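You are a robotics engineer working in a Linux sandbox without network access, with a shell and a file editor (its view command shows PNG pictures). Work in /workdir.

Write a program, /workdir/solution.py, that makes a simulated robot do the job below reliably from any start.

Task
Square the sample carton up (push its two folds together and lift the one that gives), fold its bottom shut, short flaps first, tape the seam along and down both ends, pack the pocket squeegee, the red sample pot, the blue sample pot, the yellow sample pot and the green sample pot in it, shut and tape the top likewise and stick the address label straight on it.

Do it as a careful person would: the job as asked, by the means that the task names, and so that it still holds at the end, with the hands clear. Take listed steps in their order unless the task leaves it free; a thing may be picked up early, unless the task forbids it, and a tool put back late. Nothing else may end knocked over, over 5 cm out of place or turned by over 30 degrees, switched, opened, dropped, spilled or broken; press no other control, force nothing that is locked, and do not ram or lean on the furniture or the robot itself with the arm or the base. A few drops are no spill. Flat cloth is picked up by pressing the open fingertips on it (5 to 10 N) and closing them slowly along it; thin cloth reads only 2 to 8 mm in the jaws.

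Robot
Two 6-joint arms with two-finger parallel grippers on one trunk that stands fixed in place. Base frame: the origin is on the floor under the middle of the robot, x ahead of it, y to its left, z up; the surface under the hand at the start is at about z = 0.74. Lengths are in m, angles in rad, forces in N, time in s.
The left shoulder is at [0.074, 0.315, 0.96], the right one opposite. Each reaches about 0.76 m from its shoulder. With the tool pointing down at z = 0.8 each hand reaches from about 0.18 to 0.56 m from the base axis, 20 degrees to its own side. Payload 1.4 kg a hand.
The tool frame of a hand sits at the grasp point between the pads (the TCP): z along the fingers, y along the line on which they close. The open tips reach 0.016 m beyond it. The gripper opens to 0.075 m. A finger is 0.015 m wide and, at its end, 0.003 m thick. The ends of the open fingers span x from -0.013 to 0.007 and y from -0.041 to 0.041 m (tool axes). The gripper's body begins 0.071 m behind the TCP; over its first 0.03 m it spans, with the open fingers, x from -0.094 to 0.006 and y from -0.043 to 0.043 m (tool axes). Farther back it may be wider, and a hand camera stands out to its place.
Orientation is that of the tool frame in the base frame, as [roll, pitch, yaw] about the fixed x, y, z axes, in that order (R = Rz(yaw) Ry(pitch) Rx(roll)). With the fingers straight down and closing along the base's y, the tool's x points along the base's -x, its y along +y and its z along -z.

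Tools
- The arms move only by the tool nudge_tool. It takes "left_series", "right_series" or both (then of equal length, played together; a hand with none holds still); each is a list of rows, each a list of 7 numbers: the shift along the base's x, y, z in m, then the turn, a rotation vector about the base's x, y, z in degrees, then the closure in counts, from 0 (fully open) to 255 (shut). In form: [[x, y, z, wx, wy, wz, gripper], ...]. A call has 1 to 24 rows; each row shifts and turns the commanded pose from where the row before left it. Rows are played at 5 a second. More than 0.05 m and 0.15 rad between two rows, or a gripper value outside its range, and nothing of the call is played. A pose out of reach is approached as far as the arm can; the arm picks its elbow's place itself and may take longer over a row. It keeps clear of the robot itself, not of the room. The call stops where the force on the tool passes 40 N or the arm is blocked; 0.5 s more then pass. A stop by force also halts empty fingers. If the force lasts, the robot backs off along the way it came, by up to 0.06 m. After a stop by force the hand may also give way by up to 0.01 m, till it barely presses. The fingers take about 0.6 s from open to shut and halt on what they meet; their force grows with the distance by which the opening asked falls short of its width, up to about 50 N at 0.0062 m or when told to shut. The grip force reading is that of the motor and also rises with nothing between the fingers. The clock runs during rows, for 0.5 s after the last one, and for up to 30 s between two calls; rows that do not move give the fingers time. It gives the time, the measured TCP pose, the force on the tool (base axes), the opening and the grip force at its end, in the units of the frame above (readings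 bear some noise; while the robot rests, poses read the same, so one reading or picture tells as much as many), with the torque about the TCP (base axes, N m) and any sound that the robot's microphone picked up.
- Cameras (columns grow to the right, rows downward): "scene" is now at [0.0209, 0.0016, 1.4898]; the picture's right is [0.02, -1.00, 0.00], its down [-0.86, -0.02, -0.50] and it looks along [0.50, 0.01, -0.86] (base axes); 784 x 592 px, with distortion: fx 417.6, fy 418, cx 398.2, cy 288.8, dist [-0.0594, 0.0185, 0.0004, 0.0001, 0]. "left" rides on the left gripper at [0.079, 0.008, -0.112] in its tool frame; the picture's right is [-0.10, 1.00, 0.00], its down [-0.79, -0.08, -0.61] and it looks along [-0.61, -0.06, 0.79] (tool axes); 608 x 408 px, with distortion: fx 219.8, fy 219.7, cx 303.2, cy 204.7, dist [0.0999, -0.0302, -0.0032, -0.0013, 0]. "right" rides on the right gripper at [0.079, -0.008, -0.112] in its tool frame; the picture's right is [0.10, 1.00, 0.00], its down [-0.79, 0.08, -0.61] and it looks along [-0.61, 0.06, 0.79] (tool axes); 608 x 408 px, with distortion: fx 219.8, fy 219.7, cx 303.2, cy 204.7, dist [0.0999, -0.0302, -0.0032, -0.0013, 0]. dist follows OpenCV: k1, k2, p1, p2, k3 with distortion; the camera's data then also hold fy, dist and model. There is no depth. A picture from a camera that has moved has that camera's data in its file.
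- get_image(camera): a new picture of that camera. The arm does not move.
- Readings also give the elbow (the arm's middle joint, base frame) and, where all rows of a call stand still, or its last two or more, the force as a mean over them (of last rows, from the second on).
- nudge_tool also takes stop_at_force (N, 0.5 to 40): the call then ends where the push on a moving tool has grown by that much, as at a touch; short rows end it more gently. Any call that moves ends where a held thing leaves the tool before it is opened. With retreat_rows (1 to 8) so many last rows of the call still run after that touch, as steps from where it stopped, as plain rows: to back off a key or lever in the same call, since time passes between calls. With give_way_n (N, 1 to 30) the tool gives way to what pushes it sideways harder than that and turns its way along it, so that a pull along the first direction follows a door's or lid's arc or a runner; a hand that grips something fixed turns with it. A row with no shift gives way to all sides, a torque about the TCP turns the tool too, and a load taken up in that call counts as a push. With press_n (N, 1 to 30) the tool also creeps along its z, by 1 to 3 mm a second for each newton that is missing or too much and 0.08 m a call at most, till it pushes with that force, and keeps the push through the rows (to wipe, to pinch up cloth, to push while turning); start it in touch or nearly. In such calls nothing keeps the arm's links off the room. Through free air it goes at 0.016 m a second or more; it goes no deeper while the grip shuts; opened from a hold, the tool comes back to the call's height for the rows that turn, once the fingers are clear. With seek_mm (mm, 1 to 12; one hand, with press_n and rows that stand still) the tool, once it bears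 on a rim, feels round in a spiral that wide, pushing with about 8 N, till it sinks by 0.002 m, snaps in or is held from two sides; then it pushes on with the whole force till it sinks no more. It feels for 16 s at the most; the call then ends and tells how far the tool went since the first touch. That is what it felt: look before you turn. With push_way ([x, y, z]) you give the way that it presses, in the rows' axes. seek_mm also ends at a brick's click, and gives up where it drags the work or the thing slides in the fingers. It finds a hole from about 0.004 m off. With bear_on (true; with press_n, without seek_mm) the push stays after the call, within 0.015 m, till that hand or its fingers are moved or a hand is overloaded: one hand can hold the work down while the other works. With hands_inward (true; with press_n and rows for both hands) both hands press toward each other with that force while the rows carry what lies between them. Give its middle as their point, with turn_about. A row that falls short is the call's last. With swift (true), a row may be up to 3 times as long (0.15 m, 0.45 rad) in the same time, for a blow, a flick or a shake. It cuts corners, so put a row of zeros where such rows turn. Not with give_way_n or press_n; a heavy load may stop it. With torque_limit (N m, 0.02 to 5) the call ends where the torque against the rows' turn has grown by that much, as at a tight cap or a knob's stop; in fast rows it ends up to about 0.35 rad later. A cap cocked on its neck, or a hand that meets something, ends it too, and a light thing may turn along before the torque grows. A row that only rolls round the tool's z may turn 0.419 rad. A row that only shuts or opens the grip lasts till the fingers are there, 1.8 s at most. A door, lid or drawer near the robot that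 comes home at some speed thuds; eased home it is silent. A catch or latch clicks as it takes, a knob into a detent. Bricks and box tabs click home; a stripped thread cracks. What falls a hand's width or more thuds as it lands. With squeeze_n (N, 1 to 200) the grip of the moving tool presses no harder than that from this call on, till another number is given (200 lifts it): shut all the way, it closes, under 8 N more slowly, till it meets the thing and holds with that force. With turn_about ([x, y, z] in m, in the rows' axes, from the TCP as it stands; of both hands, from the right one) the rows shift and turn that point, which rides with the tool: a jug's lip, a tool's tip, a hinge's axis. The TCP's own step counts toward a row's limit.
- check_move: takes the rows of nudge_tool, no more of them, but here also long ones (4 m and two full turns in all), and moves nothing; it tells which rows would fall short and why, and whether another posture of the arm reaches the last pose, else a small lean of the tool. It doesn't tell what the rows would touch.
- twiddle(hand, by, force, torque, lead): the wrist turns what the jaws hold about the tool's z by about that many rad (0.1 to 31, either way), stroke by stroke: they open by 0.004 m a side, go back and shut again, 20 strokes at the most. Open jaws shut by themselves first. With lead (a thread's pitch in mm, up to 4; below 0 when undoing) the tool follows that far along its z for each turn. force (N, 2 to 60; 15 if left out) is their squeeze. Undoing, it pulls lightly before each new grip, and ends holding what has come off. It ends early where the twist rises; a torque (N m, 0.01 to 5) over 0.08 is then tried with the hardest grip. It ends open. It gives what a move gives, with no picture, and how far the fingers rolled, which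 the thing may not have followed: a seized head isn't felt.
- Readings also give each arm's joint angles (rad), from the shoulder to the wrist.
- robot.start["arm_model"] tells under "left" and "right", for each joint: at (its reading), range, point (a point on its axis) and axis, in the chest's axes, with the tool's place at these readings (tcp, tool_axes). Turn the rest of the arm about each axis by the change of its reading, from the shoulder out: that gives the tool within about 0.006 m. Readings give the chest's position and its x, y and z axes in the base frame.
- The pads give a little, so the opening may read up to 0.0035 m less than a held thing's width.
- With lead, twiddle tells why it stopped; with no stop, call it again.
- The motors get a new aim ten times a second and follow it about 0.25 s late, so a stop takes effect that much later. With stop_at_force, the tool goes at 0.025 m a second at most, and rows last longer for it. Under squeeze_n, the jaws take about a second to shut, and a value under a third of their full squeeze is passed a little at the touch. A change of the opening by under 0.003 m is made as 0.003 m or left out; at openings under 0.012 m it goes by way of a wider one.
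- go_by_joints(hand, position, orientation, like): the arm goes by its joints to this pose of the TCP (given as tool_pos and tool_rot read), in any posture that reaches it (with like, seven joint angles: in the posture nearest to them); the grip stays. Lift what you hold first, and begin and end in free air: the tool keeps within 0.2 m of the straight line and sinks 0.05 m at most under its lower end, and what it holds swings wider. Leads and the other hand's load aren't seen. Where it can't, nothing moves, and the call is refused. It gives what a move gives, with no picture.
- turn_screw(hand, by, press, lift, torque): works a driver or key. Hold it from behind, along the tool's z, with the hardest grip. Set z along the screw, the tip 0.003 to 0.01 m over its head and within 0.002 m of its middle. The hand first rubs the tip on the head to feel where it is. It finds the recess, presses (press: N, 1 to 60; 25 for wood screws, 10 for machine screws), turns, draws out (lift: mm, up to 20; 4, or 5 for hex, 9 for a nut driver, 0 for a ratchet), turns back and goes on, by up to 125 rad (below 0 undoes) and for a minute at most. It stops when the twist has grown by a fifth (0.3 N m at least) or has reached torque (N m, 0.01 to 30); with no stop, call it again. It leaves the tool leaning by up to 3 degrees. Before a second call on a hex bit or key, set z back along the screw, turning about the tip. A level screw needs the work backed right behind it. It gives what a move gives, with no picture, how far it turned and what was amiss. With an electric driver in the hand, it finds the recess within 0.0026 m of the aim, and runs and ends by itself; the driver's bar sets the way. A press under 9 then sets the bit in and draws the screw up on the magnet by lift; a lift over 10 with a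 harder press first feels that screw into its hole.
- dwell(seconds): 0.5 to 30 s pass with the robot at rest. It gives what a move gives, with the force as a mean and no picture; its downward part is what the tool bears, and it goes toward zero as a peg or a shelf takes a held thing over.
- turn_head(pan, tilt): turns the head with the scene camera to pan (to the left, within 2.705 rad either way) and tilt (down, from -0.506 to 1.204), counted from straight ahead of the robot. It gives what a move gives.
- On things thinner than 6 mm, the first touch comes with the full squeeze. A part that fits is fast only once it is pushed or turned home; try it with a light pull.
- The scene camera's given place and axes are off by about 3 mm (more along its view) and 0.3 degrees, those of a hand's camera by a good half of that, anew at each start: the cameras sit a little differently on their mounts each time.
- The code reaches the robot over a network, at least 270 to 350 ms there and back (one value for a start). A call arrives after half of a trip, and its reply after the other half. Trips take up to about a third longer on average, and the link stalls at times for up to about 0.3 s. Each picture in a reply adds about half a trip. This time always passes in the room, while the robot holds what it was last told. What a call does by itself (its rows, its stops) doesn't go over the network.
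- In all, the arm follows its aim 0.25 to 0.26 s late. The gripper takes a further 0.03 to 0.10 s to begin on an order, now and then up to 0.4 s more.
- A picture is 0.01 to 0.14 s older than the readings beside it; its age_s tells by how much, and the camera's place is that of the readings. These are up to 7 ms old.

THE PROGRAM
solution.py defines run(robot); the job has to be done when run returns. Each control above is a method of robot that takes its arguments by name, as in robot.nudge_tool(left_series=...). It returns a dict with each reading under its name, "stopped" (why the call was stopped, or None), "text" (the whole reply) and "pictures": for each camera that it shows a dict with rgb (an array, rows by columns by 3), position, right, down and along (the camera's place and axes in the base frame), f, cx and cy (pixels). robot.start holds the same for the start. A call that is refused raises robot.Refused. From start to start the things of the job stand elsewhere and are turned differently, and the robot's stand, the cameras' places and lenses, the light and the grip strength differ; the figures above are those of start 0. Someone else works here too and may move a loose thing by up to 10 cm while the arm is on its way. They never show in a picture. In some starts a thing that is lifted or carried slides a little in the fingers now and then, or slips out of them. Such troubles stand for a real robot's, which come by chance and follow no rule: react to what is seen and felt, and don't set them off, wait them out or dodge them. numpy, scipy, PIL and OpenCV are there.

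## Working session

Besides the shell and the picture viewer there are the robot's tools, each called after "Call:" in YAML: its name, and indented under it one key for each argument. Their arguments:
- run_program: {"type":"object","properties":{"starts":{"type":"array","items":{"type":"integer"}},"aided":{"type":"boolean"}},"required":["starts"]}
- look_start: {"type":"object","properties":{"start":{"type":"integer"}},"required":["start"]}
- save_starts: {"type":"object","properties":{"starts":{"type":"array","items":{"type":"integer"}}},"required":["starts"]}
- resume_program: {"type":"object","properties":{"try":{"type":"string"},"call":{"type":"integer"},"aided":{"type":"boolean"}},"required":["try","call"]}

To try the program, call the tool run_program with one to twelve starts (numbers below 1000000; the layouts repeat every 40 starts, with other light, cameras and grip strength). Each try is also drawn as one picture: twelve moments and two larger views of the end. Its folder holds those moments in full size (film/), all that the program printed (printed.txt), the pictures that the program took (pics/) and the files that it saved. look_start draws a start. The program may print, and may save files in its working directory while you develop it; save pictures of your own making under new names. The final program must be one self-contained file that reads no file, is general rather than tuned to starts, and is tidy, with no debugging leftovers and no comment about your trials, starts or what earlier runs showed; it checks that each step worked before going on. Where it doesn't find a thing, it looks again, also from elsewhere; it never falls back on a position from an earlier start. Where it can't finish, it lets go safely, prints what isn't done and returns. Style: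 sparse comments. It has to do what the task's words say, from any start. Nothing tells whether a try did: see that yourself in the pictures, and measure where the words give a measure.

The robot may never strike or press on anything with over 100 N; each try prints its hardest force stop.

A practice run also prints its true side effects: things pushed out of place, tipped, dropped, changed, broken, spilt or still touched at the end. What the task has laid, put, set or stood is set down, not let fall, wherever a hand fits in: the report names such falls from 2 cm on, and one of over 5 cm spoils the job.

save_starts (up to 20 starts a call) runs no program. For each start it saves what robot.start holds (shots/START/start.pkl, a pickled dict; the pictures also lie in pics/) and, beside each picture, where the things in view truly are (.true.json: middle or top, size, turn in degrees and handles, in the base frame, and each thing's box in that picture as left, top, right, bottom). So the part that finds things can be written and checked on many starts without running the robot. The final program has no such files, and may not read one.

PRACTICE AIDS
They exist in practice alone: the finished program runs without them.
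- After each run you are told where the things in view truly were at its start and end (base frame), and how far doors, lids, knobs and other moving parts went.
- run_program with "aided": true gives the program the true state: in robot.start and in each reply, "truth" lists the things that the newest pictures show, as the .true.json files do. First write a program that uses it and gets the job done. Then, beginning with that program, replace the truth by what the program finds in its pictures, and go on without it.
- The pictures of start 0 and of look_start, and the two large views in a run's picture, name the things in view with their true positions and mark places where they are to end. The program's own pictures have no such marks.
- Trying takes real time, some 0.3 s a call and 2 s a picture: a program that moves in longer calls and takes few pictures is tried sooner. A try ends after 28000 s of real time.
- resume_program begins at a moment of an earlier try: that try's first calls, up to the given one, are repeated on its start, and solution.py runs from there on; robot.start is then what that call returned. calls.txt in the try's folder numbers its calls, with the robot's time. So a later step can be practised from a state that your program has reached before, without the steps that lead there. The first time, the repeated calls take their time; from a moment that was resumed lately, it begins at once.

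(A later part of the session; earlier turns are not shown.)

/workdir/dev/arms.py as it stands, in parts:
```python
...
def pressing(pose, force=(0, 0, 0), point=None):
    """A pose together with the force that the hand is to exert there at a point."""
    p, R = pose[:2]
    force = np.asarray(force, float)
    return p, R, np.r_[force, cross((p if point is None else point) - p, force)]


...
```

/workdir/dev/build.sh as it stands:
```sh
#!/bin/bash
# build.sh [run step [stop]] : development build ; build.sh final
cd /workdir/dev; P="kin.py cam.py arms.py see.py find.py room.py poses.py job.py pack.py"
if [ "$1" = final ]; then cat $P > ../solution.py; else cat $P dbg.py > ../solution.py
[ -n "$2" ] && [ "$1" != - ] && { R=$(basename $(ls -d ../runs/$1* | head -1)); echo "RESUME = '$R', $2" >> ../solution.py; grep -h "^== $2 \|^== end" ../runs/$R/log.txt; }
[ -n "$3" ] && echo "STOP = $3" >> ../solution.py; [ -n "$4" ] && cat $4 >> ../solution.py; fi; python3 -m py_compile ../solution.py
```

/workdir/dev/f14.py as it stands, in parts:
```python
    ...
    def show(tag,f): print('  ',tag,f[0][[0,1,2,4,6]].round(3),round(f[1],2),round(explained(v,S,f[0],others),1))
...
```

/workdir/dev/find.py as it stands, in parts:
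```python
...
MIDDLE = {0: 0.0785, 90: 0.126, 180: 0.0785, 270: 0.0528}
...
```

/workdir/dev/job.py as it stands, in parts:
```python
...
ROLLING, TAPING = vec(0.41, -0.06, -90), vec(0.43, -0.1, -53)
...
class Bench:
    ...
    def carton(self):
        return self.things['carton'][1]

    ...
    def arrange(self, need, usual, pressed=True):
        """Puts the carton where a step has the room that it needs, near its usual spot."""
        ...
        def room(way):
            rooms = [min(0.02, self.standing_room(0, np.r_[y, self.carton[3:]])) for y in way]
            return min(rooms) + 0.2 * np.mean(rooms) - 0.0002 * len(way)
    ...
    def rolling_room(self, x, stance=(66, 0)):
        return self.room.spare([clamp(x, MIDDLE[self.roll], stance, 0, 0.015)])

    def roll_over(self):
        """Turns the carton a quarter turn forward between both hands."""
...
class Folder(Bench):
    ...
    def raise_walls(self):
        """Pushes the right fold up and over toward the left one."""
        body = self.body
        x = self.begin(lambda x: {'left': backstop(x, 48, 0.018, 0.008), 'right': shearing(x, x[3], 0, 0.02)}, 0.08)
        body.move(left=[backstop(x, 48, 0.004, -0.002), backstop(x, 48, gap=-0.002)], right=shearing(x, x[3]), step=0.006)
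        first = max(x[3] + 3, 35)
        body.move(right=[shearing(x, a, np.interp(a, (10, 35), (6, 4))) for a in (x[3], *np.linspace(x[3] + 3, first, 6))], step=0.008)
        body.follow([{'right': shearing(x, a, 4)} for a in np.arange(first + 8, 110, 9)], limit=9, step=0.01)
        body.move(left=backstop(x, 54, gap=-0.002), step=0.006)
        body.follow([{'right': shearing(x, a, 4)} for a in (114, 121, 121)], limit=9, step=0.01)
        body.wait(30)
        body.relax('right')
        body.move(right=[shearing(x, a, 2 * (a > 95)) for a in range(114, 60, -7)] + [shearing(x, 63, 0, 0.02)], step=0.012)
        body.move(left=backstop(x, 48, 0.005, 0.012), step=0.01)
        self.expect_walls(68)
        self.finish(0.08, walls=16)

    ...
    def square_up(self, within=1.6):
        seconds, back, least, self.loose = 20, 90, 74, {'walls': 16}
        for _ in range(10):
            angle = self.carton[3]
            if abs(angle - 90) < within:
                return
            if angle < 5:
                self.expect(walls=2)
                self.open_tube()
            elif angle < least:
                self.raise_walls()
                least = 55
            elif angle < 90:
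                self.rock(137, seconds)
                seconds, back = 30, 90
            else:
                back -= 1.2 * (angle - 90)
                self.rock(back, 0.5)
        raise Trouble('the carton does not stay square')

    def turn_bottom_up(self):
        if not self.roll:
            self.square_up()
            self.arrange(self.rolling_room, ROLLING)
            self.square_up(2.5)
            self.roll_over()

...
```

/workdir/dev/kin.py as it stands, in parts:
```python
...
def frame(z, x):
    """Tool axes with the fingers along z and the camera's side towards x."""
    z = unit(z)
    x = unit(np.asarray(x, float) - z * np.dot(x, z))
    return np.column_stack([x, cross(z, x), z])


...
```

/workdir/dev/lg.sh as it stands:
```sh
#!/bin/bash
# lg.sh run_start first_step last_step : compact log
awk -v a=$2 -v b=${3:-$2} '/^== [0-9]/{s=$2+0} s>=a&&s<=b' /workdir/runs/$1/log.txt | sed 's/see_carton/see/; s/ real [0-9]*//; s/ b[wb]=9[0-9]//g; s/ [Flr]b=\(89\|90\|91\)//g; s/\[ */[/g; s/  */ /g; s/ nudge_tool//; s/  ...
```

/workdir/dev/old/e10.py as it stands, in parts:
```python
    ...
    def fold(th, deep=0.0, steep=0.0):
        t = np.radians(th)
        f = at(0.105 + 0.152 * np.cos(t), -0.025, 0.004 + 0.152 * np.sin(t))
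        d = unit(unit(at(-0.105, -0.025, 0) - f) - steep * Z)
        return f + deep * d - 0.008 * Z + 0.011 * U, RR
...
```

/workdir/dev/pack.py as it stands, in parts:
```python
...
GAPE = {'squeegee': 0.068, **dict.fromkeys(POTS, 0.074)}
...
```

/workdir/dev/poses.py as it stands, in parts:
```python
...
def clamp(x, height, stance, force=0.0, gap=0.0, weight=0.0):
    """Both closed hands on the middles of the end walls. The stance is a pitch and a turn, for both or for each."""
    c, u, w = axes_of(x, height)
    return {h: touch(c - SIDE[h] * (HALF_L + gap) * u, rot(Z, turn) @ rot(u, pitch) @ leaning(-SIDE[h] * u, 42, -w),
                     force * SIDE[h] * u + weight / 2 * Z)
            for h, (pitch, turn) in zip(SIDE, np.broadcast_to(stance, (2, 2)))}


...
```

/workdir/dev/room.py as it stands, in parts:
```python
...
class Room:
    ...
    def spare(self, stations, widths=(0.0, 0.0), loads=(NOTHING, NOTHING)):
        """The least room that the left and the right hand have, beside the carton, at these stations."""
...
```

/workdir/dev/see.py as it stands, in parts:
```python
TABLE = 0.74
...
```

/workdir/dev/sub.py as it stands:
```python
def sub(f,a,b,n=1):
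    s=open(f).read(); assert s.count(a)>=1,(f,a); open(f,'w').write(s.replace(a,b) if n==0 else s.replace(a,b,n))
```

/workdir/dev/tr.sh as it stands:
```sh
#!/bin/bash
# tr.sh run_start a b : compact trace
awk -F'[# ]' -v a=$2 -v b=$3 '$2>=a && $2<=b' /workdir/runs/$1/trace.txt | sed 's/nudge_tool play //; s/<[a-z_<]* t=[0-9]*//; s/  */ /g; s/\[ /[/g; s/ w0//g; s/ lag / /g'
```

```bash
cd /workdir/dev; python3 - <<'E'
from sub import sub
sub('job.py','''        return self.room.spare([clamp(x, MIDDLE[self.roll], stance, 0, 0.015)])

    def roll_over''','''        """The lying tube must also stand far enough off for its mouth to show."""
        return min(self.room.spare([clamp(x, MIDDLE[self.roll], stance, 0, 0.015)]), 1.0 if self.roll else 0.3 * (x[0] - 0.32))

    def roll_over''')
sub('job.py','''        for _ in range(10):
            angle = self.carton[3]
''','''        for _ in range(10):
            if self.carton[3] > standing:
                self.arrange(self.rolling_room, ROLLING)
            angle = self.carton[3]
''')
sub('job.py',"seconds, back, least, self.loose = 20, 90, 74, {'walls': 16}","seconds, back, least, standing, self.loose = 20, 90, 74, 88, {'walls': 16}")
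sub('job.py',"seconds, back = 30, 90","seconds, back, standing = 30, 90, 79")
sub('job.py','''            self.square_up()
            self.arrange(self.rolling_room, ROLLING)
            self.square_up(2.5)
''','''            self.square_up(2.5)
''')
E
./tr.sh 095_start104 70 80 | cut -c1-150;  ./tr.sh 095_start106 118 123 | cut -c1-150; set -f; W=100 ./lg.sh 095_start104 1 1; W=100 ./lg.sh 095_start104 4 4 | head -6;  W=100 ./lg.sh 095_start106 1 1; sed -n 84,100p poses.py; grep -n "def follow" -A12 arms.py
```

```text
#71 descend | l [434 95 770] [1 0 1] 0d F [-3 1 1] | r [314 -299 763] [2 -1 1] 1d F [0 0 3] 
#72 descend | l [433 96 768] [0 0 -1] 0d F [2 0 -1] | r [312 -299 761] [-1 -1 0] 0d F [-1 -1 0] 
#73 raise_walls | l [431 87 752] [1 1 4] 0d F [-2 1 4] | r [316 -279 759] [-2 0 -1] 0d F [-2 0 0] 
#74 raise_walls | l [431 88 752] [1 2 4] 0d F [-1 1 2] | r [321 -257 811] [-4 -4 -4] 1d F [-1 -5 1] 
#75 raise_walls | l [432 88 752] [2 2 4] 0d F [0 2 2] | r [322 -248 827] [-7 -7 -4] 2d F [-2 -6 -2] 
#76 raise_walls | l [432 88 752] [2 2 4] 0d F [0 1 2] | r [331 -229 849] [-3 -5 1] 2d F [-3 -6 2] 
#77 raise_walls | l [432 88 752] [2 2 4] 0d F [-1 1 3] | r [337 -209 866] [-2 -4 5] 1d F [-2 -7 4] 
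#78 raise_walls | l [432 88 752] [2 2 4] 0d F [0 2 2] | r [344 -186 879] [-1 -2 8] 1d F [-6 -10 8] 
#79 raise_walls | l [431 89 753] [1 3 5] 0d F [1 1 0] | r [347 -180 875] [-4 -18 -3] 1d F [1 -1 0] 
#80 let_go | l [433 92 753] [2 3 1] 1d F [4 -1 -3] | r [347 -179 875] [0 0 0] 0d F [0 -2 0] 
#118 raise_walls | l [387 51 753] [0 0 5] 0d F [-2 2 3] | r [346 -294 828] [-1 -5 -4] 1d F [0 -5 0] 
#119 raise_walls | l [387 51 753] [0 0 5] 0d F [-2 2 3] | r [349 -275 849] [0 -4 2] 1d F [0 -6 1] 
#120 raise_walls | l [387 51 753] [0 0 5] 0d F [-2 1 2] | r [350 -257 865] [-1 -5 4] 1d F [1 -7 3] 
#121 raise_walls | l [387 51 753] [0 0 5] 0d F [-1 2 2] | r [353 -234 878] [0 -3 7] 1d F [-2 -7 8] 
#122 raise_walls | l [387 52 753] [1 1 5] 0d F [2 0 1] | r [352 -225 876] [-3 -18 -1] 1d F [0 -2 0] 
#123 let_go | l [387 53 753] [0 1 0] 0d F [3 1 -2] | r [352 -225 876] [0 0 0] 0d F [0 -2 0] 
== 1 square the carton call 47 t=104
 arranged [399 -104 -105.1] need 12 stand 9 clamp 37
 #67 see [395 -103 -106.0 7.5 0 0 0 0] 0.82 | T [397 -104 752] -105.9 bw=174
 #79 ['stopped in row 2 (right hand): the force on the tool passed its limit at 40 N (the readings a
 ** #79 TROUBLE an arm was stopped play<move<follow<raise_walls<square_up<attempt
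 #86 see [387 -42 -117.5 18.1 0 0 0 0] 0.86 | T 
 #111 see [413 19 -118.6 88.5 0 0 0 0] 0.85 | T 
== 4 fold the long bottom flaps call 154 t=391
 #167 see [390 -164 -58.1 90.6 0 88 0 88] 0.65 | T lb=92
 arranged [390 -164 -58.1] need 12 stand 37 clamp 15
 ** #172 TROUBLE a hand came down on something descend<begin<fold_far<fold_long<attempt
 #178 see [382 -167 -58.0 90.6 -1 88 3 88] 0.67 | T lb=92
 arranged [382 -167 -58.0] need 11 stand 36 clamp 17
== 1 square the carton call 47 t=95
 #68 see [387 -139 -94.8 2.0 0 0 0 0] 1.06 | T [386 -137 746] -95.0 bw=178
 arranged [387 -139 -94.8] need 10 stand 28 clamp 59
 #88 see [388 -144 -94.9 0.7 0 0 0 0] 0.80 | T [386 -140 748] -94.6 bw=177
 arranged [388 -144 -94.9] need 10 stand 28 clamp 60
 #109 see [386 -141 -95.4 7.0 0 0 0 0] 0.84 | T [386 -138 753] -95.4 bw=173
 #122 ['stopped in row 3 (right hand): the force on the tool passed its limit at 40 N (the readings 
 ** #122 TROUBLE an arm was stopped play<move<follow<raise_walls<square_up<attempt
 #129 see [381 -72 -105.5 19.8 0 0 0 0] 0.85 | T [382 -70 767] -105.1 bw=162
 #155 see [397 -16 -106.7 77.5 0 0 0 0] 0.88 | T rw=79
 #181 see [384 -30 -107.1 92.6 0 0 0 0] 0.88 | T rw=93
 #194 see [382 -35 -107.3 90.4 0 0 0 0] 0.91 | T rw=90
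def shearing(x, angle, force=0.0, gap=0.0):
    """Upright closed fingers that push the right fold toward the left one, with the walls at that angle."""
    _, u, w = axes_of(x)
    a = np.radians(angle)
    fold = tube(x, 0.105 + 0.152 * np.cos(a), -0.025, 0.004 + 0.152 * np.sin(a))
    inward = unit(tube(x, -0.105, -0.025, 0) - fold)
    point = fold - gap * inward
    return pressing((point + 0.009 * u - min(0.016, fold[2] - TABLE - 0.02) * Z, frame(-Z, -w)), force * inward, point)


def on_tube(x, angle, down=0.0, over=0.0, height=0.0):
    """The closed right hand on the upper wall, pushing down the side walls, which stand at that angle, and across them."""
    _, u, w = axes_of(x)
    up = rot(w, -angle) @ u
    return touch(tube(x, 0.065, -0.01, 0.005 + height) + 0.152 * up, leaning(u, 38, -w), over * cross(up, w) - down * up)


229:    def follow(self, poses, limit=15, yielding=(), **options):
230-        """Goes through poses (by hand) one at a time and makes up for the lag after each."""
231-        for pose in poses:
232-            self.move(**pose, **options)
233-            for h in pose:
234-                self.correct(h, limit, h in yielding)
235-
236-    def relax(self, *hands):
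237-        for h in hands:
238-            self.trim[h] = np.zeros(6)
239-
240-    def let_up(self, *hands):
241-        """Takes the push off the hands where they stand."""
```

```bash
cd /workdir/runs; grep -h -o "TROUBLE.*" 07*/log.txt 08*/log.txt 09*/log.txt | sed 's/<attempt//; s/play<move<//' | sort | uniq -c | sort -rn | head -24 | cut -c1-130; for d in 080* 083* 095*; do grep "raise_walls" $d/trace.txt | grep -v "descend\|begin" | sed -n 6,8p | sed 's/.*| r//; s/.*lag//; s/ [0-9]*d F//; s/ w.*//; s/  */ /g; s/\[ /[/g' | tr -d '\n'; echo; done | head -34 | grep .
```

```text
     11 TROUBLE an arm was stopped rise<pick<pack
     10 TROUBLE a pose is out of reach travel<calibrate<take_stock
      8 TROUBLE the squeegee is not where it was seen hover<pick<pack
      8 TROUBLE the long flaps do not stay down fold_long
      8 TROUBLE an arm was stopped through<fold_short
      7 TROUBLE not found: red search<pack
      6 TROUBLE the squeegee was not found search<pack
      6 TROUBLE the carton is not as it should be see_carton
      5 TROUBLE an arm was stopped open_tube<square_up
      4 TROUBLE the yellow pot is not where it was seen hover<pick<pack
      4 TROUBLE the top flaps do not stay open spread
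      4 TROUBLE not found: squeegee, tray search<take_stock
      4 TROUBLE an arm was stopped rise<take_gun<tape
      4 TROUBLE a pose is out of reach through<open_tube<square_up
      4 TROUBLE a pose is out of reach swing<calibrate<take_stock
      4 TROUBLE a pose is out of reach descend<begin<take<roll_over<roll_to
      3 TROUBLE the tape gun could not be gripped lift_gun<take_gun<tape
      3 TROUBLE the squeegee does not go into the carton put_in<pack
      3 TROUBLE an arm was stopped descend<begin<open_tube<square_up
      3 TROUBLE a pose is out of reach travel<park<calibrate<take_stock
      2 TROUBLE the squeegee could not be packed pack
      2 TROUBLE the hand slipped on the upper wall lead<rock<square_up
      2 TROUBLE the carton does not stay in its place begin<hold_seam<tape
      2 TROUBLE an arm was stopped through<open_tube<square_up
 [0 -2 5] [-2 -6 6] [2 11 -7] [-4 -4 -1] [2 7 -1] [-2 -4 0]
 [-1 -5 11] [-2 -9 11] [1 27 -11] [-4 -3 0] [1 9 -2] [-2 -3 0]
 [0 -3 5] [1 -6 6] [-2 13 -5] [-1 -2 2] [-1 7 -3] [0 -2 1]
 [0 1 -1] [-3 -4 -1] [0 2 0] [1 -4 1] [0 2 1] [-2 -3 0]
 [1 0 4] [-4 -4 2] [-2 4 -3] [-2 -3 2] [3 5 -3] [-8 -6 0]
 [2 0 5] [-3 -5 5] [-1 8 -4] [-4 -4 1] [0 5 -3] [-4 -3 0]
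 [-2 -5 9] [-5 -10 8] [2 20 -7] [3 0 1] [3 10 -2] [-2 -3 0]
 [2 1 6] [-4 -6 5] [0 9 -9] [-3 -4 0] [1 5 -4] [-5 -5 0]
 [-2 9 3] [2 -2 2] [-3 15 -6] [-1 -2 0] [2 4 -3] [-2 -3 1]
 [0 -5 8] [-2 -9 10] [-3 18 -8] [-2 -3 1] [1 7 -3] [1 -2 0]
 [2 2 5] [3 -4 5] [-1 6 -4] [-6 -4 0] [1 5 -2] [-2 -2 -1]
 [2 -3 4] [1 -6 6] [-2 11 -1] [-3 -4 1] [-1 4 -4] [4 -2 0]
 [-1 -5 7] [0 -7 9] [-4 20 -9] [-6 -4 0] [-2 8 -6] [-6 -4 -1]
 [0 0 3] [-4 -5 1] [-1 2 0] [-2 -3 2] [2 3 -1] [-3 -3 2]
 [0 -8 10] [1 -10 12] [-1 28 -10] [1 -2 2] [0 9 -4] [-7 -4 -1]
 [1 1 5] [-3 -5 4] [0 8 -3] [-4 -2 2] [2 6 -2] [-4 -4 0]
 [1 1 3] [0 -4 4] [0 4 0] [-2 -3 2] [0 4 -1] [-2 -3 -1]
 [0 -6 7] [0 -6 7] [-2 16 -4] [4 -4 2] [-1 8 -5] [-3 -2 0]
 [1 2 4] [-6 -5 1] [0 3 -1] [0 -3 3] [1 2 0] [-4 -4 1]
 [1 9 3] [-1 -3 3] [-1 8 -4] [-2 -2 1] [1 4 -2] [-4 -3 0]
 [0 1 -1] [-1 -2 0] [0 0 1] [-2 -2 -1] [0 3 1] [-2 -4 0]
 [3 10 6] [0 -4 4] [0 13 -8] [3 -2 1] [1 4 -2] [-2 -3 0]
 [-1 -2 5] [-1 -7 6] [-1 10 -5] [-2 -3 2] [1 6 -3] [-4 -3 -1]
 [-1 -8 10] [1 -9 11] [-4 23 -10] [-2 -2 0] [4 10 -3] [-4 -3 0]
 [-1 -2 8] [-6 -10 8] [-4 -18 -3] [1 -1 0] [-6 -6 -1] [-2 -3 2]
 [0 -3 3] [0 -5 5] [-2 5 -2] [-4 -4 3] [2 7 -2] [-2 -3 0]
 [0 -3 7] [-2 -7 8] [-3 -18 -1] [0 -2 0] [0 -1 0] [-2 -1 0]
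 [-3 -6 8] [-1 -10 13] [1 20 -7] [3 -2 1] [3 9 -4] [-6 -3 0]
 [-1 -3 4] [-1 -7 7] [0 9 -3] [1 -3 3] [1 6 -2] [-6 -3 -1]
 [-1 -5 5] [0 -8 8] [-4 14 -6] [-2 -3 1] [3 7 -4] [-2 -2 0]
 [1 1 -1] [-4 -4 0] [0 0 0] [1 -2 0] [0 1 2] [-1 -2 2]
```

```bash
cd /workdir/dev; python3 - <<'E'
from sub import sub
sub('poses.py','''    point = fold - gap * inward
    return pressing((point + 0.009 * u - min(0.016, fold[2] - TABLE - 0.02) * Z, frame(-Z, -w)), force * inward, point)
''','''    point, below = fold - gap * inward, min(np.interp(angle, (30, 70), (0.018, 0.008)), fold[2] - TABLE - 0.02)
    return pressing((point + 0.009 * u - below * Z, frame(-Z, -w)), force * inward, point)
''')
sub('job.py',"for a in (114, 121, 121)","for a in (115, 123, 123)")
E
./build.sh - 0 99; ./r f9.py | grep squeegee; ./r p1.py 13 19
```

```text
squeegee 133 [(0, 0.408), (1018, 0.301), (1053, 0.32), (1069, 0.3), (1108, 0.504), (1117, 0.322)] [0.85 0.88 0.9  0.92 0.97] [1.02, 0.95, 0.89, 0.87, 0.94, 0.83]
13 e212 p530 |sq 340,-150,-96:7 |tp 391,-164,-59:13 |pk 380,-25,-76:13 |tp 377,-149,-64:11 |lb 410,-90,-90:12 8 (36, 9) 6s
19 e214 p584 |sq 388,-118,-104:12 |tp 430,-130,-53:14 |pk 335,-55,-76:17 |tp 394,-131,-60:12 |lb 410,-60,-90:31 8 (28, 9) 3s
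```

Call:
run_program:
  starts: [91,99,103,107,108,109,110,111,113,114,115,116]
  aided: true

```text
start 91: the program ran to its end; ended at 2200 s after 898 calls; force stops 0; side effects: none; picture: runs/097_start91/film.png
truly, at the start (base frame, m): sample carton middle [0.424, -0.067, 0.742], turned -86.0 degrees; pocket squeegee middle [0.343, 0.228, 0.755], turned -27.0 degrees; sample carton inside top [0.379, -0.07, 0.818], turned -86.0 degrees; red sample pot middle [0.346, 0.318, 0.765], turned -42.0 degrees; blue sample pot middle [0.42, 0.274, 0.765], turned -33.0 degrees; yellow sample pot middle [0.389, 0.391, 0.765], turned -24.0 degrees; green sample pot middle [0.463, 0.348, 0.765], turned -15.0 degrees; address label middle [0.524, -0.379, 0.815], turned -88.0 degrees; goods tray middle [0.383, 0.296, 0.746], turned -30.0 degrees; sample carton right bottom flap middle [0.351, -0.252, 0.744], turned to -0.0 degrees (shut 90.0, open 0.0); sample carton back bottom flap middle [0.345, -0.222, 0.751], turned to 0.0 degrees (shut 90.0, open 0.0); red tape gun middle [0.466, -0.545, 0.769], turned 7.0 degrees; sample carton right wall middle [0.436, -0.246, 0.744], turned to 2.0 degrees (shut 90.0, open 0.0); sample carton back wall middle [0.434, -0.216, 0.751], turned to 178.0 degrees (shut 90.0, open 0.0); label feeder middle [0.55, -0.378, 0.777], turned -88.0 degrees; sample carton left wall middle [0.422, -0.037, 0.748], turned to 2.0 degrees (shut 90.0, open 0.0)
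truly, at the end (base frame, m): green sample pot middle [0.388, -0.139, 0.768], turned -123.0 degrees; address label middle [0.385, -0.065, 0.845], turned 0.0 degrees; red tape gun middle [0.475, -0.553, 0.769], turned 23.0 degrees; goods tray middle [0.383, 0.296, 0.746], turned -30.0 degrees; label feeder middle [0.55, -0.378, 0.777], turned -88.0 degrees; sample carton right wall middle [0.413, -0.169, 0.792], turned to 89.9 degrees (shut 90.0, open 0.0); sample carton right top flap middle [0.413, -0.131, 0.839], turned to 89.9 degrees (shut 90.0, open 0.0)
truly, parts that move: sample carton right bottom flap turns from 90 (shut) to 0 (open) degrees: -0 at the start, -0 to 150 on the way, 89.7 at the end; sample carton back bottom flap turns from 90 (shut) to 0 (open) degrees: 0 at the start, 0 to 90.4 on the way, 90.3 at the end; sample carton right wall turns from 90 (shut) to 0 (open) degrees: 2 at the start, 2 to 135 on the way, 89.9 at the end; sample carton back wall turns from 90 (shut) to 0 (open) degrees: 178 at the start, 45 to 178 on the way, 90.1 at the end; sample carton left wall turns from 90 (shut) to 0 (open) degrees: 2 at the start, 2 to 135 on the way, 89.9 at the end; sample carton left bottom flap turns from 90 (shut) to 0 (open) degrees: 0 at the start, 0 to 150.2 on the way, 89.7 at the end; sample carton front bottom flap turns from 90 (shut) to 0 (open) degrees: 0 at the start, 0 to 90.4 on the way, 90 at the end; sample carton left top flap turns from 90 (shut) to 0 (open) degrees: 0 at the start, -46.3 to 150.5 on the way, 91.4 at the end

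start 99: the program ran to its end; ended at 2371 s after 977 calls; force stops 0; side effects: none; picture: runs/097_start99/film.png
truly, at the start (base frame, m): sample carton middle [0.347, -0.058, 0.742], turned -110.0 degrees; pocket squeegee middle [0.364, 0.306, 0.755], turned 166.0 degrees; sample carton inside top [0.305, -0.043, 0.818], turned -110.0 degrees; red sample pot middle [0.382, 0.219, 0.765], turned 151.0 degrees; blue sample pot middle [0.3, 0.243, 0.765], turned 160.0 degrees; yellow sample pot middle [0.358, 0.137, 0.765], turned 169.0 degrees; green sample pot middle [0.276, 0.161, 0.765], turned 178.0 degrees; address label middle [0.484, -0.4, 0.815], turned -90.0 degrees; sample carton left bottom flap middle [0.277, -0.001, 0.748], turned to 0.0 degrees (shut 90.0, open 0.0); sample carton front bottom flap middle [0.263, -0.028, 0.742], turned to 0.0 degrees (shut 90.0, open 0.0); sample carton left wall middle [0.357, -0.03, 0.748], turned to 2.0 degrees (shut 90.0, open 0.0); goods tray middle [0.341, 0.231, 0.746], turned 163.0 degrees; sample carton back bottom flap middle [0.212, -0.169, 0.751], turned to 0.0 degrees (shut 90.0, open 0.0); sample carton back wall middle [0.296, -0.199, 0.751], turned to 178.0 degrees (shut 90.0, open 0.0); sample carton left top flap middle [0.437, -0.058, 0.748], turned to 0.0 degrees (shut 90.0, open 0.0); sample carton front top flap middle [0.43, -0.088, 0.742], turned to 0.0 degrees (shut 90.0, open 0.0)
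truly, at the end (base frame, m): sample carton middle [0.49, -0.065, 0.792], turned -92.0 degrees; green sample pot middle [0.389, -0.139, 0.768], turned 149.0 degrees; address label middle [0.384, -0.058, 0.845], turned -2.0 degrees; red tape gun middle [0.361, -0.546, 0.769], turned 14.0 degrees; label feeder middle [0.51, -0.4, 0.777], turned -90.0 degrees; goods tray middle [0.341, 0.231, 0.746], turned 163.0 degrees; sample carton right wall middle [0.41, -0.172, 0.792], turned to 87.5 degrees (shut 90.0, open 0.0); sample carton right top flap middle [0.41, -0.134, 0.839], turned to 89.9 degrees (shut 90.0, open 0.0)
truly, parts that move: sample carton left bottom flap turns from 90 (shut) to 0 (open) degrees: 0 at the start, 0 to 150.6 on the way, 89.7 at the end; sample carton front bottom flap turns from 90 (shut) to 0 (open) degrees: 0 at the start, -1 to 90.4 on the way, 90 at the end; sample carton left wall turns from 90 (shut) to 0 (open) degrees: 2 at the start, 2 to 135 on the way, 87.5 at the end; sample carton back bottom flap turns from 90 (shut) to 0 (open) degrees: 0 at the start, 0 to 90.4 on the way, 90.2 at the end; sample carton back wall turns from 90 (shut) to 0 (open) degrees: 178 at the start, 45 to 178 on the way, 92.5 at the end; sample carton left top flap turns from 90 (shut) to 0 (open) degrees: 0 at the start, -47.7 to 150.6 on the way, 91.1 at the end; sample carton front top flap turns from 90 (shut) to 0 (open) degrees: 0 at the start, -15.7 to 90.3 on the way, 90.2 at the end; sample carton back top flap turns from 90 (shut) to 0 (open) degrees: 0 at the start, -22.1 to 90.3 on the way, 90.2 at the end

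start 103: the simulator could not run this start; take another

start 107: the program ran to its end; ended at 3058 s after 1209 calls; force stops 0; side effects: none; picture: runs/097_start107/film.png
truly, at the start (base frame, m): sample carton middle [0.413, 0.071, 0.742], turned -111.0 degrees; pocket squeegee middle [0.46, 0.379, 0.755], turned -115.0 degrees; sample carton inside top [0.372, 0.088, 0.818], turned -111.0 degrees; red sample pot middle [0.55, 0.38, 0.765], turned -130.0 degrees; blue sample pot middle [0.51, 0.304, 0.765], turned -121.0 degrees; yellow sample pot middle [0.625, 0.34, 0.765], turned -112.0 degrees; green sample pot middle [0.585, 0.264, 0.765], turned -103.0 degrees; address label middle [0.534, -0.291, 0.815], turned -86.0 degrees; sample carton back bottom flap middle [0.276, -0.036, 0.751], turned to 0.0 degrees (shut 90.0, open 0.0); sample carton back wall middle [0.359, -0.068, 0.751], turned to 178.0 degrees (shut 90.0, open 0.0); sample carton front bottom flap middle [0.331, 0.104, 0.742], turned to 0.0 degrees (shut 90.0, open 0.0); sample carton left bottom flap middle [0.345, 0.13, 0.748], turned to 0.0 degrees (shut 90.0, open 0.0); sample carton back top flap middle [0.442, -0.1, 0.751], turned to 0.0 degrees (shut 90.0, open 0.0); sample carton left wall middle [0.424, 0.1, 0.748], turned to 2.0 degrees (shut 90.0, open 0.0); sample carton front top flap middle [0.496, 0.039, 0.742], turned to 0.0 degrees (shut 90.0, open 0.0); sample carton left top flap middle [0.504, 0.069, 0.748], turned to 0.0 degrees (shut 90.0, open 0.0)
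truly, at the end (base frame, m): sample carton middle [0.486, -0.06, 0.792], turned -93.0 degrees; green sample pot middle [0.381, -0.13, 0.768], turned 167.0 degrees; address label middle [0.381, -0.05, 0.845], turned -3.0 degrees; red tape gun middle [0.44, -0.463, 0.769], turned 4.0 degrees; goods tray middle [0.53, 0.342, 0.746], turned -118.0 degrees; sample carton right wall middle [0.403, -0.165, 0.792], turned to 87.7 degrees (shut 90.0, open 0.0); label feeder middle [0.56, -0.289, 0.777], turned -86.0 degrees; sample carton right top flap middle [0.404, -0.127, 0.839], turned to 89.9 degrees (shut 90.0, open 0.0)
truly, parts that move: sample carton back bottom flap turns from 90 (shut) to 0 (open) degrees: 0 at the start, -0.7 to 90.5 on the way, 90 at the end; sample carton back wall turns from 90 (shut) to 0 (open) degrees: 178 at the start, 45 to 178 on the way, 92.3 at the end; sample carton front bottom flap turns from 90 (shut) to 0 (open) degrees: 0 at the start, -0.5 to 90.4 on the way, 90 at the end; sample carton left bottom flap turns from 90 (shut) to 0 (open) degrees: 0 at the start, 0 to 151 on the way, 89.7 at the end; sample carton back top flap turns from 90 (shut) to 0 (open) degrees: 0 at the start, -23.2 to 90.4 on the way, 90.2 at the end; sample carton left wall turns from 90 (shut) to 0 (open) degrees: 2 at the start, 2 to 135 on the way, 87.7 at the end; sample carton front top flap turns from 90 (shut) to 0 (open) degrees: 0 at the start, -13.6 to 90.4 on the way, 90.2 at the end; sample carton left top flap turns from 90 (shut) to 0 (open) degrees: 0 at the start, -47 to 151 on the way, 91.5 at the end

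start 108: the program ran to its end; ended at 2296 s after 912 calls; force stops 0; side effects: none; picture: runs/097_start108/film.png
truly, at the start (base frame, m): sample carton middle [0.503, -0.072, 0.742], turned -129.0 degrees; pocket squeegee middle [0.491, 0.352, 0.755], turned 161.0 degrees; sample carton inside top [0.468, -0.044, 0.818], turned -129.0 degrees; red sample pot middle [0.502, 0.263, 0.765], turned 146.0 degrees; blue sample pot middle [0.422, 0.295, 0.765], turned 155.0 degrees; yellow sample pot middle [0.47, 0.184, 0.765], turned 164.0 degrees; green sample pot middle [0.39, 0.216, 0.765], turned 173.0 degrees; address label middle [0.584, -0.371, 0.815], turned -106.0 degrees; sample carton back bottom flap middle [0.34, -0.133, 0.751], turned to 0.0 degrees (shut 90.0, open 0.0); sample carton front bottom flap middle [0.434, -0.016, 0.742], turned to 0.0 degrees (shut 90.0, open 0.0); sample carton back wall middle [0.41, -0.189, 0.751], turned to 178.0 degrees (shut 90.0, open 0.0); sample carton left bottom flap middle [0.456, 0.005, 0.748], turned to 0.0 degrees (shut 90.0, open 0.0); sample carton left wall middle [0.522, -0.048, 0.748], turned to 2.0 degrees (shut 90.0, open 0.0); sample carton back top flap middle [0.479, -0.244, 0.751], turned to 0.0 degrees (shut 90.0, open 0.0); sample carton front top flap middle [0.573, -0.127, 0.742], turned to 0.0 degrees (shut 90.0, open 0.0); sample carton left top flap middle [0.588, -0.101, 0.748], turned to 0.0 degrees (shut 90.0, open 0.0)
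truly, at the end (base frame, m): sample carton middle [0.489, -0.06, 0.792], turned -92.0 degrees; green sample pot middle [0.386, -0.131, 0.768], turned 84.0 degrees; address label middle [0.387, -0.06, 0.845], turned -2.0 degrees; red tape gun middle [0.521, -0.554, 0.769], turned 22.0 degrees; goods tray middle [0.462, 0.279, 0.746], turned 158.0 degrees; sample carton right wall middle [0.409, -0.168, 0.792], turned to 87.5 degrees (shut 90.0, open 0.0); label feeder middle [0.609, -0.378, 0.777], turned -106.0 degrees; sample carton right top flap middle [0.408, -0.129, 0.839], turned to 89.9 degrees (shut 90.0, open 0.0)
truly, parts that move: sample carton back bottom flap turns from 90 (shut) to 0 (open) degrees: 0 at the start, -0.2 to 90.5 on the way, 90.2 at the end; sample carton front bottom flap turns from 90 (shut) to 0 (open) degrees: 0 at the start, -0.2 to 90.4 on the way, 90 at the end; sample carton back wall turns from 90 (shut) to 0 (open) degrees: 178 at the start, 45 to 178 on the way, 92.5 at the end; sample carton left bottom flap turns from 90 (shut) to 0 (open) degrees: 0 at the start, 0 to 150.2 on the way, 89.7 at the end; sample carton left wall turns from 90 (shut) to 0 (open) degrees: 2 at the start, 2 to 135 on the way, 87.5 at the end; sample carton back top flap turns from 90 (shut) to 0 (open) degrees: 0 at the start, -22.7 to 90.4 on the way, 90.2 at the end; sample carton front top flap turns from 90 (shut) to 0 (open) degrees: 0 at the start, -15.4 to 90.4 on the way, 90.2 at the end; sample carton left top flap turns from 90 (shut) to 0 (open) degrees: 0 at the start, -49.1 to 150.3 on the way, 91.2 at the end

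start 109: the program ran to its end; ended at 2366 s after 948 calls; force stops 0; side effects: none; picture: runs/097_start109/film.png
truly, at the start (base frame, m): sample carton middle [0.436, -0.15, 0.742], turned -112.0 degrees; pocket squeegee middle [0.516, 0.101, 0.755], turned 59.0 degrees; sample carton inside top [0.395, -0.133, 0.818], turned -112.0 degrees; red sample pot middle [0.426, 0.11, 0.765], turned 44.0 degrees; blue sample pot middle [0.475, 0.181, 0.765], turned 53.0 degrees; yellow sample pot middle [0.356, 0.159, 0.765], turned 62.0 degrees; green sample pot middle [0.405, 0.229, 0.765], turned 71.0 degrees; address label middle [0.521, -0.489, 0.815], turned -80.0 degrees; sample carton back bottom flap middle [0.297, -0.255, 0.751], turned to 0.0 degrees (shut 90.0, open 0.0); sample carton back wall middle [0.379, -0.289, 0.751], turned to 178.0 degrees (shut 90.0, open 0.0); sample carton front bottom flap middle [0.354, -0.116, 0.742], turned to 0.0 degrees (shut 90.0, open 0.0); sample carton left bottom flap middle [0.369, -0.09, 0.748], turned to 0.0 degrees (shut 90.0, open 0.0); sample carton left wall middle [0.447, -0.122, 0.748], turned to 2.0 degrees (shut 90.0, open 0.0); sample carton back top flap middle [0.462, -0.322, 0.751], turned to 0.0 degrees (shut 90.0, open 0.0); sample carton front top flap middle [0.518, -0.184, 0.742], turned to 0.0 degrees (shut 90.0, open 0.0); sample carton left top flap middle [0.526, -0.154, 0.748], turned to 0.0 degrees (shut 90.0, open 0.0)
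truly, at the end (base frame, m): sample carton middle [0.441, -0.091, 0.792], turned -91.0 degrees; green sample pot middle [0.335, -0.162, 0.768], turned -19.0 degrees; address label middle [0.334, -0.092, 0.845], turned -1.0 degrees; red tape gun middle [0.462, -0.658, 0.769], turned 11.0 degrees; label feeder middle [0.546, -0.485, 0.777], turned -80.0 degrees; sample carton right wall middle [0.362, -0.198, 0.792], turned to 88.8 degrees (shut 90.0, open 0.0); sample carton right top flap middle [0.362, -0.159, 0.839], turned to 89.9 degrees (shut 90.0, open 0.0)
truly, parts that move: sample carton back bottom flap turns from 90 (shut) to 0 (open) degrees: 0 at the start, -2.1 to 90.4 on the way, 90.2 at the end; sample carton back wall turns from 90 (shut) to 0 (open) degrees: 178 at the start, 45 to 178 on the way, 91.2 at the end; sample carton front bottom flap turns from 90 (shut) to 0 (open) degrees: 0 at the start, -2 to 90.4 on the way, 90 at the end; sample carton left bottom flap turns from 90 (shut) to 0 (open) degrees: 0 at the start, 0 to 150.8 on the way, 89.7 at the end; sample carton left wall turns from 90 (shut) to 0 (open) degrees: 2 at the start, 2 to 135 on the way, 88.8 at the end; sample carton back top flap turns from 90 (shut) to 0 (open) degrees: 0 at the start, -22.2 to 90.4 on the way, 90.2 at the end; sample carton front top flap turns from 90 (shut) to 0 (open) degrees: 0 at the start, -15.5 to 90.3 on the way, 90.2 at the end; sample carton left top flap turns from 90 (shut) to 0 (open) degrees: 0 at the start, -49.8 to 150.6 on the way, 91.4 at the end

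start 110: the program ran to its end; ended at 2474 s after 984 calls; force stops 0; side effects: none; picture: runs/097_start110/film.png
truly, at the start (base frame, m): sample carton middle [0.365, -0.07, 0.742], turned -100.0 degrees; pocket squeegee middle [0.508, 0.233, 0.755], turned 74.0 degrees; sample carton inside top [0.321, -0.062, 0.818], turned -100.0 degrees; red sample pot middle [0.419, 0.218, 0.765], turned 59.0 degrees; blue sample pot middle [0.447, 0.3, 0.765], turned 68.0 degrees; yellow sample pot middle [0.339, 0.246, 0.765], turned 77.0 degrees; green sample pot middle [0.367, 0.328, 0.765], turned 86.0 degrees; address label middle [0.534, -0.35, 0.815], turned -90.0 degrees; goods tray middle [0.433, 0.259, 0.746], turned 71.0 degrees; red tape gun middle [0.41, -0.497, 0.769], turned 17.0 degrees; sample carton right wall middle [0.333, -0.247, 0.744], turned to 2.0 degrees (shut 90.0, open 0.0); sample carton right bottom flap middle [0.25, -0.232, 0.744], turned to -0.0 degrees (shut 90.0, open 0.0); sample carton back wall middle [0.339, -0.218, 0.751], turned to 178.0 degrees (shut 90.0, open 0.0); sample carton right top flap middle [0.417, -0.262, 0.744], turned to -0.0 degrees (shut 90.0, open 0.0); sample carton back bottom flap middle [0.251, -0.202, 0.751], turned to 0.0 degrees (shut 90.0, open 0.0); sample carton back top flap middle [0.426, -0.233, 0.751], turned to 0.0 degrees (shut 90.0, open 0.0)
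truly, at the end (base frame, m): sample carton middle [0.489, -0.057, 0.792], turned -88.0 degrees; green sample pot middle [0.392, -0.132, 0.768], turned -12.0 degrees; address label middle [0.382, -0.061, 0.845], turned 1.0 degrees; red tape gun middle [0.425, -0.498, 0.769], turned 19.0 degrees; goods tray middle [0.433, 0.259, 0.746], turned 71.0 degrees; label feeder middle [0.561, -0.35, 0.777], turned -90.0 degrees; sample carton right top flap middle [0.414, -0.128, 0.839], turned to 89.9 degrees (shut 90.0, open 0.0)
truly, parts that move: sample carton right wall turns from 90 (shut) to 0 (open) degrees: 2 at the start, 2 to 135 on the way, 90.3 at the end; sample carton right bottom flap turns from 90 (shut) to 0 (open) degrees: -0 at the start, -0 to 150.5 on the way, 89.7 at the end; sample carton back wall turns from 90 (shut) to 0 (open) degrees: 178 at the start, 45 to 178 on the way, 89.7 at the end; sample carton right top flap turns from 90 (shut) to 0 (open) degrees: -0 at the start, -47.3 to 129.9 on the way, 89.9 at the end; sample carton back bottom flap turns from 90 (shut) to 0 (open) degrees: 0 at the start, -1.6 to 90.4 on the way, 90 at the end; sample carton back top flap turns from 90 (shut) to 0 (open) degrees: 0 at the start, -22.1 to 90.4 on the way, 90.2 at the end; sample carton left bottom flap turns from 90 (shut) to 0 (open) degrees: 0 at the start, 0 to 149.9 on the way, 89.7 at the end; sample carton front bottom flap turns from 90 (shut) to 0 (open) degrees: 0 at the start, -1.6 to 90.5 on the way, 90 at the end

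start 111: the program ran to its end; ended at 2171 s after 897 calls; force stops 0; side effects: none; picture: runs/097_start111/film.png
truly, at the start (base frame, m): sample carton middle [0.373, -0.004, 0.742], turned -89.0 degrees; pocket squeegee middle [0.472, 0.248, 0.755], turned 33.0 degrees; sample carton inside top [0.328, -0.005, 0.818], turned -89.0 degrees; red sample pot middle [0.395, 0.294, 0.765], turned 18.0 degrees; blue sample pot middle [0.469, 0.338, 0.765], turned 27.0 degrees; yellow sample pot middle [0.351, 0.368, 0.765], turned 36.0 degrees; green sample pot middle [0.426, 0.411, 0.765], turned 45.0 degrees; address label middle [0.486, -0.337, 0.815], turned -97.0 degrees; sample carton left bottom flap middle [0.287, 0.024, 0.748], turned to 0.0 degrees (shut 90.0, open 0.0); sample carton front bottom flap middle [0.284, -0.006, 0.742], turned to 0.0 degrees (shut 90.0, open 0.0); sample carton left wall middle [0.372, 0.026, 0.748], turned to 2.0 degrees (shut 90.0, open 0.0); sample carton back bottom flap middle [0.287, -0.156, 0.751], turned to 0.0 degrees (shut 90.0, open 0.0); sample carton back wall middle [0.376, -0.154, 0.751], turned to 178.0 degrees (shut 90.0, open 0.0); sample carton left top flap middle [0.457, 0.027, 0.748], turned to 0.0 degrees (shut 90.0, open 0.0); sample carton front top flap middle [0.462, -0.003, 0.742], turned to 0.0 degrees (shut 90.0, open 0.0); sample carton back top flap middle [0.465, -0.152, 0.751], turned to 0.0 degrees (shut 90.0, open 0.0)
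truly, at the end (base frame, m): sample carton middle [0.49, -0.061, 0.792], turned -91.0 degrees; green sample pot middle [0.387, -0.134, 0.768], turned -63.0 degrees; address label middle [0.385, -0.061, 0.846], turned 0.0 degrees; red tape gun middle [0.4, -0.506, 0.769], turned -1.0 degrees; goods tray middle [0.432, 0.316, 0.746], turned 30.0 degrees; label feeder middle [0.512, -0.341, 0.777], turned -97.0 degrees; sample carton right wall middle [0.412, -0.17, 0.792], turned to 87.8 degrees (shut 90.0, open 0.0); sample carton right top flap middle [0.411, -0.131, 0.839], turned to 89.9 degrees (shut 90.0, open 0.0)
truly, parts that move: sample carton left bottom flap turns from 90 (shut) to 0 (open) degrees: 0 at the start, 0 to 150.4 on the way, 89.7 at the end; sample carton front bottom flap turns from 90 (shut) to 0 (open) degrees: 0 at the start, -1 to 90.4 on the way, 90 at the end; sample carton left wall turns from 90 (shut) to 0 (open) degrees: 2 at the start, 2 to 135 on the way, 87.8 at the end; sample carton back bottom flap turns from 90 (shut) to 0 (open) degrees: 0 at the start, -1.3 to 90.4 on the way, 90.2 at the end; sample carton back wall turns from 90 (shut) to 0 (open) degrees: 178 at the start, 45 to 178 on the way, 92.2 at the end; sample carton left top flap turns from 90 (shut) to 0 (open) degrees: 0 at the start, -44.7 to 151.5 on the way, 91.9 at the end; sample carton front top flap turns from 90 (shut) to 0 (open) degrees: 0 at the start, -12.7 to 90.4 on the way, 90.2 at the end; sample carton back top flap turns from 90 (shut) to 0 (open) degrees: 0 at the start, -21.6 to 90.4 on the way, 90.2 at the end

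start 113: the simulator could not run this start; take another

start 114: the program ran to its end; ended at 2222 s after 902 calls; force stops 0; side effects: none; picture: runs/097_start114/film.png
truly, at the start (base frame, m): sample carton middle [0.438, -0.063, 0.742], turned -72.0 degrees; pocket squeegee middle [0.452, 0.194, 0.755], turned 22.0 degrees; sample carton inside top [0.396, -0.077, 0.818], turned -72.0 degrees; red sample pot middle [0.386, 0.255, 0.765], turned 7.0 degrees; blue sample pot middle [0.467, 0.283, 0.765], turned 16.0 degrees; yellow sample pot middle [0.358, 0.335, 0.765], turned 25.0 degrees; green sample pot middle [0.439, 0.363, 0.765], turned 34.0 degrees; address label middle [0.588, -0.388, 0.815], turned -81.0 degrees; sample carton left bottom flap middle [0.348, -0.062, 0.748], turned to 0.0 degrees (shut 90.0, open 0.0); sample carton front bottom flap middle [0.354, -0.091, 0.742], turned to 0.0 degrees (shut 90.0, open 0.0); sample carton left wall middle [0.429, -0.035, 0.748], turned to 2.0 degrees (shut 90.0, open 0.0); goods tray middle [0.426, 0.269, 0.746], turned 19.0 degrees; sample carton back bottom flap middle [0.401, -0.234, 0.751], turned to 0.0 degrees (shut 90.0, open 0.0); sample carton left top flap middle [0.509, -0.008, 0.748], turned to 0.0 degrees (shut 90.0, open 0.0); sample carton back wall middle [0.486, -0.205, 0.751], turned to 178.0 degrees (shut 90.0, open 0.0); sample carton front top flap middle [0.522, -0.035, 0.742], turned to 0.0 degrees (shut 90.0, open 0.0)
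truly, at the end (base frame, m): green sample pot middle [0.383, -0.13, 0.768], turned -76.0 degrees; address label middle [0.388, -0.065, 0.845], turned -2.0 degrees; red tape gun middle [0.507, -0.575, 0.769], turned 20.0 degrees; goods tray middle [0.427, 0.268, 0.746], turned 19.0 degrees; label feeder middle [0.613, -0.384, 0.777], turned -81.0 degrees; sample carton right wall middle [0.407, -0.167, 0.792], turned to 90.9 degrees (shut 90.0, open 0.0); sample carton right top flap middle [0.409, -0.129, 0.839], turned to 89.9 degrees (shut 90.0, open 0.0)
truly, parts that move: sample carton left bottom flap turns from 90 (shut) to 0 (open) degrees: 0 at the start, 0 to 150.1 on the way, 89.7 at the end; sample carton front bottom flap turns from 90 (shut) to 0 (open) degrees: 0 at the start, -0.4 to 90.4 on the way, 90 at the end; sample carton left wall turns from 90 (shut) to 0 (open) degrees: 2 at the start, 2 to 135 on the way, 90.9 at the end; sample carton back bottom flap turns from 90 (shut) to 0 (open) degrees: 0 at the start, -0.8 to 90.4 on the way, 90.2 at the end; sample carton left top flap turns from 90 (shut) to 0 (open) degrees: 0 at the start, -45.2 to 149.5 on the way, 90.7 at the end; sample carton back wall turns from 90 (shut) to 0 (open) degrees: 178 at the start, 45 to 178 on the way, 89.1 at the end; sample carton front top flap turns from 90 (shut) to 0 (open) degrees: 0 at the start, -13.1 to 90.4 on the way, 90.2 at the end; sample carton back top flap turns from 90 (shut) to 0 (open) degrees: 0 at the start, -22.9 to 90.3 on the way, 90.2 at the end

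start 115: the program ran to its end; ended at 2228 s after 907 calls; force stops 0; side effects: none; picture: runs/097_start115/film.png
truly, at the start (base frame, m): sample carton middle [0.479, 0.014, 0.742], turned -89.0 degrees; pocket squeegee middle [0.471, 0.241, 0.755], turned 61.0 degrees; sample carton inside top [0.435, 0.013, 0.818], turned -89.0 degrees; red sample pot middle [0.381, 0.247, 0.765], turned 46.0 degrees; blue sample pot middle [0.427, 0.32, 0.765], turned 55.0 degrees; yellow sample pot middle [0.309, 0.292, 0.765], turned 64.0 degrees; green sample pot middle [0.355, 0.365, 0.765], turned 73.0 degrees; address label middle [0.534, -0.333, 0.815], turned -84.0 degrees; goods tray middle [0.404, 0.283, 0.746], turned 58.0 degrees; red tape gun middle [0.457, -0.481, 0.769], turned -4.0 degrees; sample carton left bottom flap middle [0.394, 0.043, 0.748], turned to 0.0 degrees (shut 90.0, open 0.0); label feeder middle [0.56, -0.33, 0.777], turned -84.0 degrees; sample carton right bottom flap middle [0.397, -0.167, 0.744], turned to -0.0 degrees (shut 90.0, open 0.0); sample carton front bottom flap middle [0.391, 0.013, 0.742], turned to 0.0 degrees (shut 90.0, open 0.0); sample carton left wall middle [0.479, 0.044, 0.748], turned to 2.0 degrees (shut 90.0, open 0.0); sample carton back bottom flap middle [0.393, -0.137, 0.751], turned to 0.0 degrees (shut 90.0, open 0.0)
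truly, at the end (base frame, m): sample carton middle [0.489, -0.062, 0.792], turned -91.0 degrees; green sample pot middle [0.387, -0.137, 0.768], turned -35.0 degrees; address label middle [0.389, -0.061, 0.845], turned 0.0 degrees; red tape gun middle [0.466, -0.479, 0.769], turned -3.0 degrees; goods tray middle [0.404, 0.283, 0.746], turned 58.0 degrees; label feeder middle [0.561, -0.33, 0.777], turned -84.0 degrees; sample carton right wall middle [0.41, -0.171, 0.792], turned to 88.2 degrees (shut 90.0, open 0.0); sample carton right top flap middle [0.41, -0.132, 0.839], turned to 89.9 degrees (shut 90.0, open 0.0)
truly, parts that move: sample carton left bottom flap turns from 90 (shut) to 0 (open) degrees: 0 at the start, 0 to 150.5 on the way, 89.7 at the end; sample carton right bottom flap turns from 90 (shut) to 0 (open) degrees: -0 at the start, -0 to 150.8 on the way, 89.7 at the end; sample carton front bottom flap turns from 90 (shut) to 0 (open) degrees: 0 at the start, -0.2 to 90.4 on the way, 90 at the end; sample carton left wall turns from 90 (shut) to 0 (open) degrees: 2 at the start, 2 to 135 on the way, 88.2 at the end; sample carton back bottom flap turns from 90 (shut) to 0 (open) degrees: 0 at the start, 0 to 90.4 on the way, 90 at the end; sample carton back wall turns from 90 (shut) to 0 (open) degrees: 178 at the start, 45 to 178 on the way, 91.8 at the end; sample carton left top flap turns from 90 (shut) to 0 (open) degrees: 0 at the start, -49.4 to 151 on the way, 91.6 at the end; sample carton front top flap turns from 90 (shut) to 0 (open) degrees: 0 at the start, -13.6 to 90.4 on the way, 90.2 at the end

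start 116: the program ran to its end; ended at 2207 s after 912 calls; force stops 0; side effects: none; picture: runs/097_start116/film.png
truly, at the start (base frame, m): sample carton middle [0.359, -0.085, 0.742], turned -64.0 degrees; pocket squeegee middle [0.494, 0.16, 0.755], turned 52.0 degrees; sample carton inside top [0.319, -0.105, 0.818], turned -64.0 degrees; red sample pot middle [0.406, 0.18, 0.765], turned 37.0 degrees; blue sample pot middle [0.463, 0.245, 0.765], turned 46.0 degrees; yellow sample pot middle [0.342, 0.236, 0.765], turned 55.0 degrees; green sample pot middle [0.399, 0.301, 0.765], turned 64.0 degrees; address label middle [0.5, -0.433, 0.815], turned -83.0 degrees; goods tray middle [0.435, 0.212, 0.746], turned 49.0 degrees; sample carton left top flap middle [0.422, -0.021, 0.748], turned to 0.0 degrees (shut 90.0, open 0.0); sample carton back bottom flap middle [0.346, -0.259, 0.751], turned to 0.0 degrees (shut 90.0, open 0.0); red tape gun middle [0.417, -0.599, 0.769], turned -3.0 degrees; sample carton left wall middle [0.346, -0.058, 0.748], turned to 2.0 degrees (shut 90.0, open 0.0); label feeder middle [0.526, -0.43, 0.777], turned -83.0 degrees; sample carton front top flap middle [0.439, -0.046, 0.742], turned to 0.0 degrees (shut 90.0, open 0.0); sample carton left bottom flap middle [0.27, -0.096, 0.748], turned to 0.0 degrees (shut 90.0, open 0.0)
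truly, at the end (base frame, m): green sample pot middle [0.383, -0.135, 0.768], turned -44.0 degrees; address label middle [0.383, -0.065, 0.845], turned 0.0 degrees; red tape gun middle [0.429, -0.609, 0.769], turned 14.0 degrees; label feeder middle [0.526, -0.43, 0.777], turned -83.0 degrees; sample carton right wall middle [0.41, -0.172, 0.792], turned to 89.5 degrees (shut 90.0, open 0.0); goods tray middle [0.435, 0.212, 0.746], turned 49.0 degrees; sample carton right top flap middle [0.41, -0.134, 0.839], turned to 90.0 degrees (shut 90.0, open 0.0)
truly, parts that move: sample carton left top flap turns from 90 (shut) to 0 (open) degrees: 0 at the start, -50.7 to 151.6 on the way, 92 at the end; sample carton back bottom flap turns from 90 (shut) to 0 (open) degrees: 0 at the start, 0 to 90.4 on the way, 90.2 at the end; sample carton left wall turns from 90 (shut) to 0 (open) degrees: 2 at the start, 2 to 135 on the way, 89.5 at the end; sample carton front top flap turns from 90 (shut) to 0 (open) degrees: 0 at the start, -12.2 to 90.4 on the way, 90.2 at the end; sample carton left bottom flap turns from 90 (shut) to 0 (open) degrees: 0 at the start, -0.7 to 150.4 on the way, 89.7 at the end; sample carton back wall turns from 90 (shut) to 0 (open) degrees: 178 at the start, 45 to 178 on the way, 90.5 at the end; sample carton front bottom flap turns from 90 (shut) to 0 (open) degrees: 0 at the start, -0.2 to 90.4 on the way, 90 at the end; sample carton back top flap turns from 90 (shut) to 0 (open) degrees: 0 at the start, -22.4 to 90.4 on the way, 90.3 at the end
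```

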